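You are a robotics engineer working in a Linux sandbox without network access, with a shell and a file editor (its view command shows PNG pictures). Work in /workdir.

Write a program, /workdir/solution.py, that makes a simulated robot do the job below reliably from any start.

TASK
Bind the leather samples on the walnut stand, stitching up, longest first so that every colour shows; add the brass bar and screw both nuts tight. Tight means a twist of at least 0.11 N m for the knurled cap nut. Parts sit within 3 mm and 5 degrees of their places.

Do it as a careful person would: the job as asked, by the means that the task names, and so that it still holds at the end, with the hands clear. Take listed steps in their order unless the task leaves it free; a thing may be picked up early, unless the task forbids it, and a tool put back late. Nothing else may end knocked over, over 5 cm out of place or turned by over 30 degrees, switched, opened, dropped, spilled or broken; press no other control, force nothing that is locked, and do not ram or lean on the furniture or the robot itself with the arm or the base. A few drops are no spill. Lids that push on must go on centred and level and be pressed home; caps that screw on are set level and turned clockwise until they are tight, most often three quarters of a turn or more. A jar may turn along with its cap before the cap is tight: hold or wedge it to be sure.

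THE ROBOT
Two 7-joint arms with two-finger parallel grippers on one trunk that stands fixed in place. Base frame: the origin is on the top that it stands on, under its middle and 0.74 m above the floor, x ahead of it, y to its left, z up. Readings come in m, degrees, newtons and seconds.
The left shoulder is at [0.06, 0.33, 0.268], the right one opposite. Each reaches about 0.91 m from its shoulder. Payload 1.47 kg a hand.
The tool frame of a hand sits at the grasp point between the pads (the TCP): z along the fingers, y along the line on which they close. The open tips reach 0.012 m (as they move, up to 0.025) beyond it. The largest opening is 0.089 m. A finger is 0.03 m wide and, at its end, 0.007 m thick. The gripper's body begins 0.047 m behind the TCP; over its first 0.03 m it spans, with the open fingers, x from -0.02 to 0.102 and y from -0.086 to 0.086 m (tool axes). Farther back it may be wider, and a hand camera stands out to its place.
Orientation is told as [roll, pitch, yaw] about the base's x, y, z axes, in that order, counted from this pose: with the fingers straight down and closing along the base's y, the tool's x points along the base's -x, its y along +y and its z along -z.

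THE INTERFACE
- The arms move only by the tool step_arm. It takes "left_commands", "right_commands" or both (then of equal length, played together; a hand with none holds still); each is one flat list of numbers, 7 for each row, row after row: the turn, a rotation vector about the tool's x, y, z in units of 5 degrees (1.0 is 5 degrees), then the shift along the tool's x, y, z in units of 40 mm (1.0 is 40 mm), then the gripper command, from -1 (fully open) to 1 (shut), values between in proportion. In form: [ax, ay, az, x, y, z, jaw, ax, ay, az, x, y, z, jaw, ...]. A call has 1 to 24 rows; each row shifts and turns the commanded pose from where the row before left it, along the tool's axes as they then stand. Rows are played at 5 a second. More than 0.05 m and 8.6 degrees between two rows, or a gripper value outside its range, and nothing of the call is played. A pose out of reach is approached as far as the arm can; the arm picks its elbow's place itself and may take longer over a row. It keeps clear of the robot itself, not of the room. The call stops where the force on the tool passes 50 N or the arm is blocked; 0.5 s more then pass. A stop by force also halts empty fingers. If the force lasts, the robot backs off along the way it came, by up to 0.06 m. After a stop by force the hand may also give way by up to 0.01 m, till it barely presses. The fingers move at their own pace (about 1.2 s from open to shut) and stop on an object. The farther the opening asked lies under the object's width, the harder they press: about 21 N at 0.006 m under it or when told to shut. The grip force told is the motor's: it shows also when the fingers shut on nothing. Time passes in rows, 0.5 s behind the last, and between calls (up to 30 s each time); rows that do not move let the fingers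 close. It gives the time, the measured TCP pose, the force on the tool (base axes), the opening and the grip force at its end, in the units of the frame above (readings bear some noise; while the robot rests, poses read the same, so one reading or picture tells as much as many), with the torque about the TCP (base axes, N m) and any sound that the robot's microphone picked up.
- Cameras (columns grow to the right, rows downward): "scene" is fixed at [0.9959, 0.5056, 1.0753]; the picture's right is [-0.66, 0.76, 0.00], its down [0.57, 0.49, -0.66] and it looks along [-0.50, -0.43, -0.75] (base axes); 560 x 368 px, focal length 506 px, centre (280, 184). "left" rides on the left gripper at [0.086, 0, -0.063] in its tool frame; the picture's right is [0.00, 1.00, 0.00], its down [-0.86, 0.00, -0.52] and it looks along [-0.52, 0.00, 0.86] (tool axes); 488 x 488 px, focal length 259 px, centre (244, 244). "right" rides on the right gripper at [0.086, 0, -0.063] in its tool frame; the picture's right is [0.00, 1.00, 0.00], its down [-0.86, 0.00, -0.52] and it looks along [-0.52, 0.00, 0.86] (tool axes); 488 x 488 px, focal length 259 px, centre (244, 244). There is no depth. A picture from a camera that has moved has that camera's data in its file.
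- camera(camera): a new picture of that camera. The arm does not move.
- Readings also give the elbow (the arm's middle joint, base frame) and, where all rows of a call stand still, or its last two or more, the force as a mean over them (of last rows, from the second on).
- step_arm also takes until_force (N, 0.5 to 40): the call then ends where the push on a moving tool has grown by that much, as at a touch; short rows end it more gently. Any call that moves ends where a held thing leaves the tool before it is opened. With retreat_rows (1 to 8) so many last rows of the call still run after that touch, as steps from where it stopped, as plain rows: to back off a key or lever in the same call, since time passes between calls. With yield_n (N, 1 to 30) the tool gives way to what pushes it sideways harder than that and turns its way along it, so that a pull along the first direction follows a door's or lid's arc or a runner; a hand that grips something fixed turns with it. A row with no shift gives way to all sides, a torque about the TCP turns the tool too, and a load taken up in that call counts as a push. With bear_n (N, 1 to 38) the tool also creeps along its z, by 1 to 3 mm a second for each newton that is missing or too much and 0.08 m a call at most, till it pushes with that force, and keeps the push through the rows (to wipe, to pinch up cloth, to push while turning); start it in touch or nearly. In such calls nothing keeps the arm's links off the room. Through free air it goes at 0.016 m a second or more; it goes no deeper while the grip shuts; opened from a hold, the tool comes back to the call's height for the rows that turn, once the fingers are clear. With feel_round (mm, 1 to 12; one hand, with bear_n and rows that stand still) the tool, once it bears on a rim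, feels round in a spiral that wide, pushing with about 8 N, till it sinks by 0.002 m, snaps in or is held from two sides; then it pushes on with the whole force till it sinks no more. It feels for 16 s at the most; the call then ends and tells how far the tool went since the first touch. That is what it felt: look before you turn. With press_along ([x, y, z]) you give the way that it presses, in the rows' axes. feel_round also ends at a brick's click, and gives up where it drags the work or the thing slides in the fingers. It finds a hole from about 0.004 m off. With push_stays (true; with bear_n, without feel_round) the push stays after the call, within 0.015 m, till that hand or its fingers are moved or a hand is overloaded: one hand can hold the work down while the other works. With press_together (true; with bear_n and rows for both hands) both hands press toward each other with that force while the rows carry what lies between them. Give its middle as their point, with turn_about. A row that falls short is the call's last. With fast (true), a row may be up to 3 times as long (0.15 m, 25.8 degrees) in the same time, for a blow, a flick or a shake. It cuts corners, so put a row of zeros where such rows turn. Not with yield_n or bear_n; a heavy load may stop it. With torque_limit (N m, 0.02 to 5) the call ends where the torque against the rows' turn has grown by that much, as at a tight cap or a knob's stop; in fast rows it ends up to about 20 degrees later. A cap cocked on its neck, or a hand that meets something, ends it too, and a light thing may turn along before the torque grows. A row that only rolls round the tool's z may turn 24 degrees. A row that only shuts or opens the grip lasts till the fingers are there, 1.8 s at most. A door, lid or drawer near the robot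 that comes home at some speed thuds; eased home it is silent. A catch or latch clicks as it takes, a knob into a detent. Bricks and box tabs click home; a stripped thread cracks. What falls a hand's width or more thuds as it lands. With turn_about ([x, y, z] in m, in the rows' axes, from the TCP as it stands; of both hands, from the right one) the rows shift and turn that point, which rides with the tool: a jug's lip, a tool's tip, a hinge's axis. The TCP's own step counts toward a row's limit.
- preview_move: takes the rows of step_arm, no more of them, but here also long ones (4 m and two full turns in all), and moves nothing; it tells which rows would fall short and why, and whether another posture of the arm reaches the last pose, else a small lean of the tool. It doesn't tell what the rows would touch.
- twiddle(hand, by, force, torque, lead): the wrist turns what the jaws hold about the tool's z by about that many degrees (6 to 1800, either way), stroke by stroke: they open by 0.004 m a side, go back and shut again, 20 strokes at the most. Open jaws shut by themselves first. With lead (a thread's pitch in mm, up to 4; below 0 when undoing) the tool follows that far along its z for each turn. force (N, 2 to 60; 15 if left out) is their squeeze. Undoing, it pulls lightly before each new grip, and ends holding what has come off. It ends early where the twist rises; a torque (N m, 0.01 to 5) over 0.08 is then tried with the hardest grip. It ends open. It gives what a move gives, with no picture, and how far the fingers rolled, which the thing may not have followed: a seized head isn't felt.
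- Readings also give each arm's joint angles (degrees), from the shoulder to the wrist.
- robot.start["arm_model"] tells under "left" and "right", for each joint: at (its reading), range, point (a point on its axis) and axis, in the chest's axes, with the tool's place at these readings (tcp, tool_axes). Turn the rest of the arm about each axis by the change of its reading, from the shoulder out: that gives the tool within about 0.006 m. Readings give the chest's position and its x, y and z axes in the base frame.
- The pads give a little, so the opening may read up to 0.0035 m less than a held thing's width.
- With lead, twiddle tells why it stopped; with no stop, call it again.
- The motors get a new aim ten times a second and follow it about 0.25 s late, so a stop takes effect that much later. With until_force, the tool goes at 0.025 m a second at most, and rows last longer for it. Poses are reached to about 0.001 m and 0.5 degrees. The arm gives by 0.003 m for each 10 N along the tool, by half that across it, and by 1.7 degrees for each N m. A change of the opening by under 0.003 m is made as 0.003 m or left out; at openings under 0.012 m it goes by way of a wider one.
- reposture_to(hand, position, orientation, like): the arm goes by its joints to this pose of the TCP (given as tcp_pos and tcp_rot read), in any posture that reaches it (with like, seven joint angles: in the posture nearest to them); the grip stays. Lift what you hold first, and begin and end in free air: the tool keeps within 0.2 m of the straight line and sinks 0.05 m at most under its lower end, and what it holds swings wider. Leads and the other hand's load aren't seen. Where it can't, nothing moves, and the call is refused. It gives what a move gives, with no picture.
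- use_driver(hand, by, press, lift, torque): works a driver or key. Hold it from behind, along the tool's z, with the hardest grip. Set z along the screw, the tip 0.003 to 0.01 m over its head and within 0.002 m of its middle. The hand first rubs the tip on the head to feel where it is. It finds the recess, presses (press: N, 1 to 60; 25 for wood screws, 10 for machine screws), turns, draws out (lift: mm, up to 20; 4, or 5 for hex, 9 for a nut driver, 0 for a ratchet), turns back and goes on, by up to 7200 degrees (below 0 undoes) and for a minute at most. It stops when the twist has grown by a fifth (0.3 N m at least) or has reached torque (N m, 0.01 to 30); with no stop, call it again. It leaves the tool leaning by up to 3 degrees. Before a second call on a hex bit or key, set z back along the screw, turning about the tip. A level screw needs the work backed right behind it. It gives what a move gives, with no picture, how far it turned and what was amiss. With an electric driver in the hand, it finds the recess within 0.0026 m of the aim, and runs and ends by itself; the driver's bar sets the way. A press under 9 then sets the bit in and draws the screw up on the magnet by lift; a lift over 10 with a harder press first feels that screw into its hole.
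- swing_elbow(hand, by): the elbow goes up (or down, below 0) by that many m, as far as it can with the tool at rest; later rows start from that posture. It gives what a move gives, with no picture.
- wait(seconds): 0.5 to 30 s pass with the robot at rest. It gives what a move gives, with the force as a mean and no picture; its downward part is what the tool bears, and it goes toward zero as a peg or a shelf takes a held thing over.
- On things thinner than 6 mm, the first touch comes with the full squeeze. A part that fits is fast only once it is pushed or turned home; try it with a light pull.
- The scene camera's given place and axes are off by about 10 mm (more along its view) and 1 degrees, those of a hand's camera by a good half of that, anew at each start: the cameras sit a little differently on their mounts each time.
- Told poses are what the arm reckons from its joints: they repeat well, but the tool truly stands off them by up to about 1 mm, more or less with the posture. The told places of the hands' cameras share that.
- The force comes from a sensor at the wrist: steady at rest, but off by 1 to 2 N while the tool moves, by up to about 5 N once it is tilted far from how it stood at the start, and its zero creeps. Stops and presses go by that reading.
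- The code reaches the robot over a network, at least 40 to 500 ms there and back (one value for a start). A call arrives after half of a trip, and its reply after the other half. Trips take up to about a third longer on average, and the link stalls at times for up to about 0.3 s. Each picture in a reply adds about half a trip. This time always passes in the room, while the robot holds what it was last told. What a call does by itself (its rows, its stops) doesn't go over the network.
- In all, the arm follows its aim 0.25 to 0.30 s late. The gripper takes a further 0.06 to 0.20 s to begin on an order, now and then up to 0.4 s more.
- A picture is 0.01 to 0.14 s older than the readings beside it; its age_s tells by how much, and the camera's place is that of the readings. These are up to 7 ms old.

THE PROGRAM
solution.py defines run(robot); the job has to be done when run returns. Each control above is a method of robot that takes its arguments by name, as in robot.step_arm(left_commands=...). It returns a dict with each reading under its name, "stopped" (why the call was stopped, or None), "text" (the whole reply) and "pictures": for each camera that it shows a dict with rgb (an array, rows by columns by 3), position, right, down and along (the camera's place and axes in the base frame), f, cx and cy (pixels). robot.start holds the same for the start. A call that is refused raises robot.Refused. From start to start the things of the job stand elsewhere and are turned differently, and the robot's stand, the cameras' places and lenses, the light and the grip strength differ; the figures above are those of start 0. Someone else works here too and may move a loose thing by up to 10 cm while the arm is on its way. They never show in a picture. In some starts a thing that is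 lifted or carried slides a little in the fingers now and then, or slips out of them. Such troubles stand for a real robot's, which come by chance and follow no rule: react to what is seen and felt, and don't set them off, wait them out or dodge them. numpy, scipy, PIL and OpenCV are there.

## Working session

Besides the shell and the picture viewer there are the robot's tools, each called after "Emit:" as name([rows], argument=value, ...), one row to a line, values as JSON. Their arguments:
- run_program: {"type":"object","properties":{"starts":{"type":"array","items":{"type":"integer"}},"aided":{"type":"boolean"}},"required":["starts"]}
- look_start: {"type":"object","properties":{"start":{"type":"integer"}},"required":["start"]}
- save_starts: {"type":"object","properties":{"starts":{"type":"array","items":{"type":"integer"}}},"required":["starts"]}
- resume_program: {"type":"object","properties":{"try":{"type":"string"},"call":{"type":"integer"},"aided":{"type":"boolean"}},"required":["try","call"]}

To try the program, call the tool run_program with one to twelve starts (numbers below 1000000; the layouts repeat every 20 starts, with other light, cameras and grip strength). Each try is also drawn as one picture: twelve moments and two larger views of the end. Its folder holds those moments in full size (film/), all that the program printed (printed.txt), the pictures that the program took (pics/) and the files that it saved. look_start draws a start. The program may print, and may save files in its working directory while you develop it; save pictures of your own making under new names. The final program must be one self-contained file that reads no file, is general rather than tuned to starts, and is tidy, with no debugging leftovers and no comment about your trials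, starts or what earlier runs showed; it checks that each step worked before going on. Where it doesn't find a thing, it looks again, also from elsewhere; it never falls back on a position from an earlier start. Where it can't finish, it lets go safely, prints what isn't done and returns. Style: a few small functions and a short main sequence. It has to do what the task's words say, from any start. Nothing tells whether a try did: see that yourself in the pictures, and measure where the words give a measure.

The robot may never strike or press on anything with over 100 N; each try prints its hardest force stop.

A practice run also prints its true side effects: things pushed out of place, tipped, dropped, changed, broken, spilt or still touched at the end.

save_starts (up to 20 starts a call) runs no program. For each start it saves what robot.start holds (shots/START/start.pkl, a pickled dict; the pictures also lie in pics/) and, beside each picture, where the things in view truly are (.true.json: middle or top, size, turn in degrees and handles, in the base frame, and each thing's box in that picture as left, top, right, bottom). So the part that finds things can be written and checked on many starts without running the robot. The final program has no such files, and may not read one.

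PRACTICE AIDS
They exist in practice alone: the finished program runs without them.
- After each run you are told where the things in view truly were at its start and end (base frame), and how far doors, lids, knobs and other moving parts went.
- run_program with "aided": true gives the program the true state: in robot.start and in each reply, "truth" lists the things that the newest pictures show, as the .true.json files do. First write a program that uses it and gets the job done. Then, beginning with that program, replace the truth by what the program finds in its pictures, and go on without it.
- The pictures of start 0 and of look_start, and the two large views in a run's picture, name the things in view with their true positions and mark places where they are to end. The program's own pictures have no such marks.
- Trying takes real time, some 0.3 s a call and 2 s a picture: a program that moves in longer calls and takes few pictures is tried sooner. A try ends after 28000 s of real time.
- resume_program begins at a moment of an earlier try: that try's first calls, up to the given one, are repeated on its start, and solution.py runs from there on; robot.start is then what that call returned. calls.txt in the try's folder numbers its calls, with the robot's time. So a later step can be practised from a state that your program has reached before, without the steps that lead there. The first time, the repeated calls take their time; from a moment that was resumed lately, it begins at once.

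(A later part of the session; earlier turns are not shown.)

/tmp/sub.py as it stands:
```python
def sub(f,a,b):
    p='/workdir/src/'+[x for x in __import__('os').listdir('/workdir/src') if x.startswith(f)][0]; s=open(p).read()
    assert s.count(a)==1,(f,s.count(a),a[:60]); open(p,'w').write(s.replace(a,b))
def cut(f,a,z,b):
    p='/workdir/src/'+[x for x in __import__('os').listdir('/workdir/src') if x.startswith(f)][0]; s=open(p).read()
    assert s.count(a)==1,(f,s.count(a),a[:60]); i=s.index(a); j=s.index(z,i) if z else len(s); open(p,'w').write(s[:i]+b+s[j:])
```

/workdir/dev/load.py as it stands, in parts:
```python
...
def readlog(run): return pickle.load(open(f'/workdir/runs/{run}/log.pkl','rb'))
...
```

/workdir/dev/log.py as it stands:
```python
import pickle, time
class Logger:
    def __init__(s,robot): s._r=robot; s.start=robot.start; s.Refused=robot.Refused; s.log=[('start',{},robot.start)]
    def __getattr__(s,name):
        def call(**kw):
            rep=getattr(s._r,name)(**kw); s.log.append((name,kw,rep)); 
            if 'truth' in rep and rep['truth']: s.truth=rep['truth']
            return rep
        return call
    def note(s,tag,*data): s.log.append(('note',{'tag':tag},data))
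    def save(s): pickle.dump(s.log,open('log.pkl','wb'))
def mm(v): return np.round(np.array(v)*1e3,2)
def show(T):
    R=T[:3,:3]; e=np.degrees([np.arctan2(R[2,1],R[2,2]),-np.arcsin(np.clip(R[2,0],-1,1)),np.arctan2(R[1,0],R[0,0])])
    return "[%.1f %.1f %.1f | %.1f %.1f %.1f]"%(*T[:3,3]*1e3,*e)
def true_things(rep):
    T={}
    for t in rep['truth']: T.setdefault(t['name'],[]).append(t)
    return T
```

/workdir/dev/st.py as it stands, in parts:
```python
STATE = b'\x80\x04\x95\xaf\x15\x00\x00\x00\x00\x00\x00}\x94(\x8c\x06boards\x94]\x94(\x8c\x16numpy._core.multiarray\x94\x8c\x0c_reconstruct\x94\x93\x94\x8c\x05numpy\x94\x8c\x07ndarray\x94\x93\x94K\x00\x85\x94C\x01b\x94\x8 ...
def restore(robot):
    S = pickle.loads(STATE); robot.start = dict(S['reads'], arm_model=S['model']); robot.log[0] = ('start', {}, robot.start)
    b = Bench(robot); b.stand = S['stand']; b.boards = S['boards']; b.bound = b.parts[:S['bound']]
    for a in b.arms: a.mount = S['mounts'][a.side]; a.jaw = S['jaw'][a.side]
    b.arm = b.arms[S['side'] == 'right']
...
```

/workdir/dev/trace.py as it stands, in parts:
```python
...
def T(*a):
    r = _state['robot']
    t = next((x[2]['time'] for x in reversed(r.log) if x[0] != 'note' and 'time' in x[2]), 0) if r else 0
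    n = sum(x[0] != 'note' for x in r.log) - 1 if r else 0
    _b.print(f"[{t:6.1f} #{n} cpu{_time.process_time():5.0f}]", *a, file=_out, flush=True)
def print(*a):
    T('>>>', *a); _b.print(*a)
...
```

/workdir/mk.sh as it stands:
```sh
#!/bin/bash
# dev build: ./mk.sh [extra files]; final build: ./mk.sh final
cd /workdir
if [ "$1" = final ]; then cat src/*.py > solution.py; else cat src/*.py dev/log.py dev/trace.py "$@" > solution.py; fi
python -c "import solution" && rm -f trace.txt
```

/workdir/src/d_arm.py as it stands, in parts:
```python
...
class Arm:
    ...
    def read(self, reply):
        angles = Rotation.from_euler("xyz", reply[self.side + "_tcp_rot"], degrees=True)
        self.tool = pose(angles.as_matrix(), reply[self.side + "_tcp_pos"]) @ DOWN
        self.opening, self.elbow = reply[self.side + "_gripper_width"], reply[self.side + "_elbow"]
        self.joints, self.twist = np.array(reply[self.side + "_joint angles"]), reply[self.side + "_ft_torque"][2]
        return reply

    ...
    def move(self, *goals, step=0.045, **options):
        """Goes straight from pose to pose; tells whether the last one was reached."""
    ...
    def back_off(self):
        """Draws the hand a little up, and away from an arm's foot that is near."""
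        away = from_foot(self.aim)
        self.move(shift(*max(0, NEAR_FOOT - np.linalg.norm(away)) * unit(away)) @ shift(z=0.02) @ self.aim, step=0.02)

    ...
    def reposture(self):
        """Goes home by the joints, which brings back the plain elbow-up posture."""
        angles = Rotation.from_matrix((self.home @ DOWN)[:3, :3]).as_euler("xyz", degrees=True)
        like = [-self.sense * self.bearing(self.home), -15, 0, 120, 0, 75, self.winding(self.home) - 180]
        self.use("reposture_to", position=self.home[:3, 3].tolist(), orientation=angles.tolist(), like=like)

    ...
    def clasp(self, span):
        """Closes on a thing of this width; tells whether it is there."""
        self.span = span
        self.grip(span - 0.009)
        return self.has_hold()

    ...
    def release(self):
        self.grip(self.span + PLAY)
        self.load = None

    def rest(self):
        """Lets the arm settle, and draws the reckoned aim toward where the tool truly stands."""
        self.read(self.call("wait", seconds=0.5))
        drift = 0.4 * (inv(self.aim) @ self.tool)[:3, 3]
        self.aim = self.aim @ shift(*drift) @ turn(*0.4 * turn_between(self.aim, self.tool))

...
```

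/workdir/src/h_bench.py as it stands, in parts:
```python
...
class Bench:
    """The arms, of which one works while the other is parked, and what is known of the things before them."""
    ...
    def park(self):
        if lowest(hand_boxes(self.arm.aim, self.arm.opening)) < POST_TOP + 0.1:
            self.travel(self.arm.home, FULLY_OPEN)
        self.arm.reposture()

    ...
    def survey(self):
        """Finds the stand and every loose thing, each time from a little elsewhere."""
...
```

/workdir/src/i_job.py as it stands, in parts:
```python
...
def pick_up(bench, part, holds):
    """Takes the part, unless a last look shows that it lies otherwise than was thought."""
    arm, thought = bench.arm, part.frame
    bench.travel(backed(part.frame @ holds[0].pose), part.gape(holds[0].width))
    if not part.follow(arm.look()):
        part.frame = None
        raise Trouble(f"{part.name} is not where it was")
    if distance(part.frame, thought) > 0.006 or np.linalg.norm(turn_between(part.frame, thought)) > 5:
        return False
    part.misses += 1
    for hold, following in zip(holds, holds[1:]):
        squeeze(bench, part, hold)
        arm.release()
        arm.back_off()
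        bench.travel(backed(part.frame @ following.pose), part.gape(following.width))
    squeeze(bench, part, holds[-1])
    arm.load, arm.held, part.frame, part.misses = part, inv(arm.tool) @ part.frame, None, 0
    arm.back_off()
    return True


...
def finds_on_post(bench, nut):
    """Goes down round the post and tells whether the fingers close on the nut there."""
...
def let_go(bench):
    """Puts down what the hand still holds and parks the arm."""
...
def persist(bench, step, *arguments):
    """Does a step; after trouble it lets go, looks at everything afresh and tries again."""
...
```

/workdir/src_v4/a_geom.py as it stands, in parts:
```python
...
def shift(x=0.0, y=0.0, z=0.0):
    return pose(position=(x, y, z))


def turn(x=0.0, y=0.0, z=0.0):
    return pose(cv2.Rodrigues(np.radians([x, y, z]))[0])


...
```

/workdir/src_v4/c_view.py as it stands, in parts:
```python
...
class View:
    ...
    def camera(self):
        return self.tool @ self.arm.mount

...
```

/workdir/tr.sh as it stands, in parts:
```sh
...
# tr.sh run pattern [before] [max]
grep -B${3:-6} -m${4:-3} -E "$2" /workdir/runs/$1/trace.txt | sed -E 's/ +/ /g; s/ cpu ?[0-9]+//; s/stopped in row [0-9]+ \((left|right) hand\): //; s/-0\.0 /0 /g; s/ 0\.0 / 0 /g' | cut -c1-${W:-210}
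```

```bash
cd /workdir; grep -vE "picture|spot|refit|follow_stand|stroke|park|survey" runs/036_start47/trace.txt | sed -E 's/ +/ /g; s/ cpu ?[0-9]+//; s/stopped in row [0-9]+ \((left|right) hand\): //' | cut -c1-200 | head -75
```

```text
[1149.8 #36] fasten . the second nut
[1149.8 #36] look_round . [0.18 0.373 0.006] 0.017
[1149.8 #37] choose 83 -> left 2.13 [262.6 338.8 40.9 | 180.0 -40.0 -150.0]
[1168.3 #47] choose 31 -> right 2.20 [261.2 375.0 57.2 | 180.0 -20.0 120.0]
[1182.8 #53] look_round -> [2]
[1182.8 #53] fit_nut -> ([183.1 367.0 6.3 | 0.0 30.0 90.0], 0.466)
[1182.8 #53] locate -> None the second nut @[183.1 367.0 6.3 | 0.0 30.0 90.0]
[1182.8 #53] choose 0 -> right NONE
[1199.6 #59] preview row 19: the arm would meet the robot's body; short by 0.008 m and 0.0 degrees; no clear posture reaches the la [175.7 379.1 64.5 | 180.0 -60.0 -90.0]
[1199.6 #60] preview row 17: the arm would meet the robot's body; short by 0.006 m and 0.0 degrees; no clear posture reaches the la [175.6 374.5 66.9 | 180.0 -45.0 -90.0]
[1199.6 #61] preview row 16: the arm would meet the robot's body; short by 0.003 m and 0.0 degrees; no clear posture reaches the la [175.7 380.6 60.6 | 180.0 -45.0 -90.0]
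[1199.6 #62] preview row 17: the arm would meet the robot's body; short by 0.008 m and 0.0 degrees; no clear posture reaches the la [176.6 374.7 66.9 | 169.7 -43.7 -69.8]
[1199.6 #63] preview row 20: the arm would meet the robot's body; short by 0.035 m and 0.0 degrees; no clear posture reaches the la [174.6 374.6 66.9 | -169.7 -43.7 -110.2]
[1199.6 #64] preview row 19: the arm would meet the robot's body; short by 0.035 m and 0.0 degrees; no clear posture reaches the la [175.8 383.4 56.7 | 180.0 -60.0 -90.0]
[1199.6 #65] preview row 20: the arm would meet the robot's body; short by 0.026 m and 0.0 degrees; no clear posture reaches the la [175.9 387.7 48.9 | 180.0 -60.0 -90.0]
[1199.6 #65] choose 55 -> left NONE
[1199.6 #65] drag . the second nut @[183.1 367.0 6.3 | 0.0 30.0 90.0]
[1199.6 #66] preview row 12: the arm would meet the robot's body; short by 0.015 m and 0.0 degrees; no clear posture reaches the la [166.4 375.7 77.0 | 180.0 -40.0 -104.0]
[1199.6 #67] preview row 23: the arm would meet the robot's body; short by 0.005 m and 0.0 degrees; no clear posture reaches the la [186.4 373.9 77.0 | 180.0 -40.0 -89.0]
[1199.6 #68] choose 138 -> left 3.07 [194.4 352.0 42.0 | 180.0 -40.0 -164.0] [191.6 361.6 42.0 | 180.0 -40.0 -164.0]
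[1249.8 #93] stopped left None [474.3 -65.3 190.0 | -180.0 -25.0 -169.9] goal [470.0 -80.0 190.0 | 180.0 -25.0 -170.0] twist -0.08
[1249.8 #93] >>> Trouble: the left arm did not get through.
[1249.8 #93] let_go .
[1252.8 #96] stopped left None [475.6 -63.9 195.7 | 180.0 -25.0 -169.8] goal [474.3 -65.3 210.0 | -180.0 -25.0 -169.9] twist -0.07
[1304.8 #131] fasten . the second nut
[1304.8 #131] look_round . [0.18 0.374 0.006] 0.017
[1304.8 #132] choose 84 -> left 2.20 [250.4 412.7 57.2 | 180.0 -20.0 -90.0]
[1323.4 #141] choose 24 -> right 2.20 [218.2 303.2 57.2 | 180.0 -20.0 180.0]
[1337.8 #147] look_round -> [2]
[1337.8 #147] fit_nut -> ([182.3 367.5 5.5 | 0.0 30.0 90.0], 0.510)
[1337.8 #147] locate -> None the second nut @[182.3 367.5 5.5 | 0.0 30.0 90.0]
[1337.8 #147] choose 0 -> right NONE
[1354.5 #153] preview row 17: the arm would meet the robot's body; short by 0.005 m and 0.0 degrees; no clear posture reaches the la [175.0 379.6 63.7 | 180.0 -60.0 -90.0]
[1354.5 #154] preview row 17: the arm would meet the robot's body; short by 0.007 m and 0.0 degrees; no clear posture reaches the la [174.9 375.0 66.2 | 180.0 -45.0 -90.0]
[1354.5 #155] preview row 17: the arm would meet the robot's body; short by 0.01 m and 0.0 degrees; no clear posture reaches the las [175.9 375.1 66.1 | 169.7 -43.7 -69.8]
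[1354.5 #156] preview row 17: the arm would meet the robot's body; short by 0.004 m and 0.0 degrees; no clear posture reaches the la [173.9 375.1 66.1 | -169.7 -43.7 -110.2]
[1354.5 #157] preview row 17: the arm would meet the robot's body; short by 0.005 m and 0.0 degrees; no clear posture reaches the la [175.0 381.0 59.8 | 180.0 -45.0 -90.0]
[1354.5 #158] preview row 17: the arm would meet the robot's body; short by 0.051 m and 0.0 degrees; no clear posture reaches the la [175.1 383.8 56.0 | 180.0 -60.0 -90.0]
[1354.5 #158] choose 37 -> left NONE
[1354.5 #158] drag . the second nut @[182.3 367.5 5.5 | 0.0 30.0 90.0]
[1354.5 #159] preview row 12: the arm would meet the robot's body; short by 0.016 m and 0.0 degrees; no clear posture reaches the la [165.7 376.1 76.2 | 180.0 -40.0 -104.0]
[1354.5 #160] preview row 14: the arm would meet the robot's body; short by 0.022 m and 0.0 degrees; no clear posture reaches the la [171.1 357.2 76.2 | 180.0 -40.0 136.0]
[1354.5 #161] choose 112 -> left 3.12 [198.1 356.0 41.2 | 180.0 -40.0 -149.0] [192.9 364.6 41.2 | 180.0 -40.0 -149.0]
[1409.5 #195] look_round . [0.179 0.375 0.006] 0.017
[1409.5 #196] choose 83 -> left 2.20 [247.6 333.1 57.2 | 180.0 -20.0 -150.0]
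[1420.5 #202] choose 38 -> left 2.13 [267.0 363.8 40.9 | 180.0 -40.0 120.0]
[1434.1 #208] look_round -> [2]
[1434.1 #208] fit_nut -> ([181.6 368.7 3.6 | 0.0 30.0 90.0], 0.539)
[1434.1 #208] locate -> None the second nut @[181.6 368.7 3.6 | 0.0 30.0 90.0]
[1434.1 #208] choose 0 -> left NONE
[1434.1 #209] preview row 21: the arm would meet the robot's body; short by 0.004 m and 0.0 degrees; no clear posture reaches the la [174.3 380.7 61.8 | 180.0 -60.0 -90.0]
[1434.1 #210] preview row 21: the arm would meet the robot's body; short by 0.007 m and 0.0 degrees; no clear posture reaches the la [174.2 376.1 64.2 | 180.0 -45.0 -90.0]
[1434.1 #211] preview row 21: the arm would meet the robot's body; short by 0.004 m and 0.0 degrees; no clear posture reaches the la [173.2 376.2 64.2 | -169.7 -43.7 -110.2]
[1434.1 #212] preview row 10: the arm would meet the robot's body; short by 0.014 m and 0.0 degrees; no clear posture reaches the la [178.7 359.2 61.5 | -165.0 -60.0 90.0]
[1434.1 #213] preview row 21: the arm would meet the robot's body; short by 0.004 m and 0.0 degrees; no clear posture reaches the la [174.3 382.1 57.9 | 180.0 -45.0 -90.0]
[1434.1 #214] preview row 24: the arm would meet the robot's body; short by 0.035 m and 0.0 degrees; no clear posture reaches the la [174.4 384.9 54.0 | 180.0 -60.0 -90.0]
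[1434.1 #214] choose 33 -> left NONE
[1434.1 #214] drag . the second nut @[181.6 368.7 3.6 | 0.0 30.0 90.0]
[1434.1 #215] preview row 14: the arm would meet the robot's body; short by 0.015 m and 0.0 degrees; no clear posture reaches the la [165.0 377.2 74.3 | 180.0 -40.0 -104.0]
[1434.1 #216] preview row 8: the arm would meet the robot's body; short by 0.009 m and 0.0 degrees; no clear posture reaches the las [173.5 357.9 74.3 | 180.0 -40.0 151.0]
[1455.3 #221] preview row 14: the arm would meet the robot's body; short by 0.026 m and 0.0 degrees; no clear posture reaches the la [170.4 358.3 74.3 | 180.0 -40.0 136.0]
[1456.5 #223] choose 108 -> left 3.08 [192.9 353.6 39.3 | 180.0 -40.0 -164.0] [190.2 363.2 39.3 | 180.0 -40.0 -164.0]
[1498.1 #249] stopped left None [486.2 -56.2 188.5 | 180.0 -24.8 -169.7] goal [477.7 -84.0 190.0 | 180.0 -25.0 -170.0] twist -0.03
[1498.1 #249] >>> Trouble: the left arm did not get through.
[1498.1 #249] let_go .
[1501.1 #252] stopped left None [486.9 -55.3 195.1 | 180.0 -24.8 -169.8] goal [486.2 -56.1 208.7 | 180.0 -24.8 -169.7] twist -0.07
[1553.1 #287] fasten . the second nut
[1553.1 #287] look_round . [0.178 0.376 0.006] 0.017
[1553.1 #288] choose 82 -> left 2.20 [258.8 374.1 57.2 | 180.0 -20.0 -120.0]
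[1565.0 #294] choose 28 -> left 2.20 [258.8 377.9 57.2 | 180.0 -20.0 120.0]
[1577.5 #299] look_round -> [2]
[1577.5 #299] fit_nut -> ([179.8 374.4 2.0 | 0.0 -0.0 0.0], 0.471)
[1577.5 #299] locate -> None the second nut @[179.8 374.4 0.5 | 0.0 -0.0 0.0]
[1577.5 #299] choose 0 -> left NONE
[1577.5 #300] preview row 21: the arm would meet the robot's body; short by 0.009 m and 0.0 degrees; no clear posture reaches the la [172.4 378.1 62.1 | 180.0 -45.0 -90.0]
```

```bash
cd /workdir; grep -vE "picture|spot|refit|follow_stand|stroke|park|survey|preview|look_round|swing" runs/036_start47/trace.txt | sed -E 's/ +/ /g; s/ cpu ?[0-9]+//; s/stopped in row [0-9]+ \((left|right) hand\): //' | cut -c1-170 | tail -n +32 | head -34; cat > /tmp/e5.py <<'EOF'
exec(open('/tmp/sub.py').read())
sub('i_',"""    arm.back_off()
    bench.survey()
""","""    arm.back_off()
    bench.park()
    bench.survey()
""")
EOF
python /tmp/e5.py; ./mk.sh; grep -B12 -A3 -m1 "does not show on the stack" runs/035_start47/trace.txt | sed -E 's/ +/ /g; s/ cpu ?[0-9]+//; s/stopped in row [0-9]+ \((left|right) hand\): //' | cut -c1-170
```

```text
[1498.1 #249] >>> Trouble: the left arm did not get through.
[1498.1 #249] let_go .
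[1501.1 #252] stopped left None [486.9 -55.3 195.1 | 180.0 -24.8 -169.8] goal [486.2 -56.1 208.7 | 180.0 -24.8 -169.7] twist -0.07
[1553.1 #287] fasten . the second nut
[1553.1 #288] choose 82 -> left 2.20 [258.8 374.1 57.2 | 180.0 -20.0 -120.0]
[1565.0 #294] choose 28 -> left 2.20 [258.8 377.9 57.2 | 180.0 -20.0 120.0]
[1577.5 #299] fit_nut -> ([179.8 374.4 2.0 | 0.0 -0.0 0.0], 0.471)
[1577.5 #299] locate -> None the second nut @[179.8 374.4 0.5 | 0.0 -0.0 0.0]
[1577.5 #299] choose 0 -> left NONE
[1577.5 #303] choose 48 -> left 7.59 [183.9 390.1 16.8 | 180.0 -60.0 -105.0]
[1595.9 #309] fit_nut -> ([179.7 374.2 2.2 | 0.0 -0.0 0.0], 0.483)
[1595.9 #309] fit_nut -> ([179.1 373.5 0.5 | 0.0 -0.0 0.0], 0.489)
[1602.5 #313] pick_up -> True the second nut
[1602.5 #313] put_down .
[1602.5 #314] choose 1026 -> left 2.45 [288.1 -60.8 34.8 | 179.8 -60.0 -133.5]
[1619.2 #319] stopped left the force on the tool changed by as much [288.1 -61.1 35.0 | 179.9 -59.9 -133.6] goal [288.1 -60.8 28.8 | 179.8 -60.0 -133.5] twist -0.06
[1620.5 #321] choose 208 -> left 1.32 [307.0 -55.0 47.1 | 180.0 0.0 -150.0]
[1628.6 #327] choose 112 -> left 1.32 [259.7 -42.3 47.1 | 180.0 0.0 -60.0]
[1635.7 #332] fit_nut -> ([278.2 -72.2 9.5 | 0.0 -0.0 0.0], 0.487)
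[1635.7 #332] locate -> None the second nut @[278.2 -72.2 8.5 | 0.0 -0.0 0.0]
[1635.7 #333] choose 48 -> left 0.00 [278.2 -72.2 35.7 | 180.0 0.0 -0.0] [278.2 -72.2 35.7 | 180.0 0.0 90.0] [159.4 81.1 104.6 | 180.0 -0.0 -179.0]
[1643.9 #338] fit_nut -> ([278.2 -72.3 9.5 | 0.0 -0.0 0.0], 0.505)
[1643.9 #338] fit_nut -> ([277.5 -72.4 8.5 | 0.0 -0.0 0.0], 0.522)
[1662.0 #350] pick_up -> True the second nut
[1662.0 #350] start_nut . the second nut
[1674.6 #356] hover -> [159.4 80.0 103.9 | 179.9 -0.1 -178.8]
[1679.9 #360] stopped left the force on the tool changed by as much [158.9 82.8 114.5 | 179.9 0.0 -179.0] goal [159.3 83.5 104.0 | 179.9 -0.1 -178.8] twist -0.03
[1679.9 #360] touch_post -> 0.115
[1685.7 #365] stopped left the force on the tool changed by as much [159.5 80.6 109.9 | 179.9 0.0 -178.5] goal [159.4 80.0 99.5 | 179.9 -0.1 -178.8] twist -0.01
[1685.7 #365] touch_post -> 0.110
[1685.7 #365] tighten . the second nut
[1892.6 #455] stopped left the torque grew by the amount asked; the [159.7 80.8 106.6 | 179.9 -0.1 -175.6] goal [159.5 80.6 106.4 | -180.0 -0.0 136.7] twist -0.11
[1899.0 #459] stopped left the torque grew by the amount asked; the [159.6 80.9 106.6 | 179.9 -0.2 -141.3] goal [159.5 80.6 106.4 | -180.0 -0.0 136.7] twist -0.12
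[1900.1 #460] >>> done
[ 657.9 #443] refit -> ([169.4 69.0 0.3 | 0.0 -0.0 0.1], 0.733)
[ 657.9 #443] follow_stand -> ([169.4 69.0 0.3 | 0.0 -0.0 0.1], 0.733)
[ 657.9 #443] hover -> [169.8 68.9 92.3 | 179.8 -3.4 -179.8]
[ 662.8 #447] stopped right the force on the tool changed by as muc [170.0 68.9 110.2 | 179.6 -3.4 -179.8] goal [169.8 68.9 105.4 | 179.8 -3.4 -179.8] twist -0.02
[ 682.2 #448] feel_round [170.0 68.9 110.2 | 179.6 -3.4 -179.8] -> [164.6 65.3 92.3 | 179.7 -3.0 -178.5] None
[ 683.3 #450] choose 2 -> right 0.00 [250.4 69.0 115.3 | 180.0 0.0 -179.9]
[ 687.9 #454] picture 52 right [249.9 69.1 113.9 | 180.0 -0.1 -179.9]
[ 687.9 #454] refit -> ([169.4 68.2 76.5 | 0.0 -0.0 0.2], 0.217)
[ 687.9 #455] choose 2 -> right 0.00 [250.4 69.0 135.3 | 180.0 0.0 -179.9]
[ 691.9 #459] picture 53 right [250.8 69.3 135.1 | 180.0 -0.1 -179.9]
[ 691.9 #459] refit -> ([170.6 69.4 79.1 | 0.0 -0.0 0.1], 0.242)
[ 691.9 #459] shows_in_place -> False the bar
[ 691.9 #459] >>> Trouble: the bar does not show on the stack.
[ 691.9 #459] let_go .
[ 695.2 #462] park .
[ 708.4 #467] survey .
```

```bash
cd /workdir; tail -3 runs/036_start47/calls.txt; grep -n "done" runs/036_start47/trace.txt | cut -c1-80; grep "follow_stand" runs/036_start47/trace.txt | tail -1 | cut -c1-120; cat > dev/x9.py <<'EOF'
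def experiment(robot):
    S = pickle.loads(STATE); now = robot.wait(seconds=0.5)
    robot.start = dict(now, arm_model=S['model']); robot.log[0] = ('start', {}, robot.start)
    b = Bench(robot); b.stand = shift(0.1594, 0.063) @ turn(z=1); b.boards = S['boards']; b.bound = b.parts[:11]
    for a in b.arms: a.mount = S['mounts'][a.side]
    for nut in b.parts[-2:]:
        T('found', finds_on_post(b, nut)); arm = b.arm
        for sign in (1, -1):
            arm.rest(); idle = arm.twist; arm.clasp(nut.size); seen = []
            for k in range(14):
                arm.move(arm.aim @ turn(z=sign * 0.7)); seen.append(round(arm.twist - idle, 3))
            print(nut.name, 'cw' if sign > 0 else 'ccw', seen)
            arm.release(); arm.load = None
        arm.back_off()
    let_go(b)
EOF
./mk.sh dev/st.py dev/x9.py
```

```text
1149 1910.6 s step_arm
1150 1915.6 s step_arm
1151 1917.8 s reposture_to
222:[1900.1 #460 cpu   48] >>> done
[1674.6 #356 cpu   47]   follow_stand -> ([159.6 62.0 0.4 | 0.0 0.0 1.2], 0.730)
```

Emit:
resume_program(try="036_start47", call=1151, aided=true)

```text
start 47: the program ran to its end; ended at 2049 s after 104 calls; force stops 0; side effects: none; picture: runs/037_start47/film.png
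truly, at the start (base frame, m): walnut sample stand middle [0.232, 0.069, 0.044], turned 90.0 degrees; black leather sample middle [0.228, 0.245, 0.019], turned 90.0 degrees; red leather sample middle [0.182, -0.034, 0.019], turned 91.0 degrees; blue leather sample middle [0.18, -0.198, 0.019], turned 91.0 degrees; brown leather sample middle [0.212, 0.163, 0.019], turned 90.0 degrees; green leather sample middle [0.167, -0.117, 0.019], turned 91.0 degrees; orange leather sample middle [0.332, -0.113, 0.019], turned 91.0 degrees; grey leather sample middle [0.375, 0.163, 0.019], turned 90.0 degrees; yellow leather sample middle [0.343, -0.195, 0.019], turned 91.0 degrees; pink leather sample middle [0.343, -0.031, 0.019], turned 91.0 degrees; cream leather sample middle [0.388, 0.245, 0.019], turned 90.0 degrees; brass binding bar middle [0.072, 0.149, 0.004], turned -122.0 degrees; knurled cap nut middle [0.269, 0.296, 0.015], turned 75.0 degrees; knurled cap nut middle [0.183, 0.37, 0.011], turned 99.0 degrees; short divider middle [0.391, -0.328, 0.025], turned -180.0 degrees; short divider middle [0.391, -0.37, 0.025], turned -180.0 degrees
truly, at the end (base frame, m): walnut sample stand middle [0.224, 0.064, 0.044], turned 90.0 degrees; black leather sample middle [0.221, 0.065, 0.022], turned 91.0 degrees; red leather sample middle [0.215, 0.064, 0.026], turned 90.0 degrees; blue leather sample middle [0.211, 0.064, 0.031], turned 90.0 degrees; brown leather sample middle [0.204, 0.064, 0.036], turned 90.0 degrees; green leather sample middle [0.199, 0.063, 0.041], turned 90.0 degrees; orange leather sample middle [0.194, 0.064, 0.046], turned 90.0 degrees; grey leather sample middle [0.189, 0.063, 0.051], turned 90.0 degrees; yellow leather sample middle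 [0.183, 0.064, 0.056], turned 90.0 degrees; pink leather sample middle [0.178, 0.064, 0.061], turned 91.0 degrees; cream leather sample middle [0.171, 0.064, 0.066], turned 91.0 degrees; brass binding bar middle [0.159, 0.063, 0.073], turned -89.0 degrees; knurled cap nut middle [0.159, 0.046, 0.084], turned -36.0 degrees; knurled cap nut middle [0.159, 0.082, 0.084], turned 161.0 degrees; long divider middle [0.416, -0.62, 0.025], turned 90.0 degrees; letter n type middle [0.287, 0.577, 0.02], turned 90.0 degrees
the first nut cw [-0.01, 0.02, 0.04, 0.05, 0.04, 0.05, 0.05, 0.05, 0.08, 0.09, 0.11, 0.13, 0.1, 0.15]
the first nut ccw [-0.05, -0.08, -0.13, -0.13, -0.12, -0.1, -0.06, -0.08, -0.07, -0.05, -0.05, -0.08, -0.07, -0.06]
the second nut cw [0.16, 0.15, 0.15, 0.12, 0.14, 0.1, 0.13, 0.1, 0.11, 0.11, 0.12, 0.09, 0.07, 0.05]
the second nut ccw [-0.1, -0.12, -0.09, -0.14, -0.11, -0.15, -0.14, -0.13, -0.13, -0.13, -0.12, -0.13, -0.11, -0.1]
```

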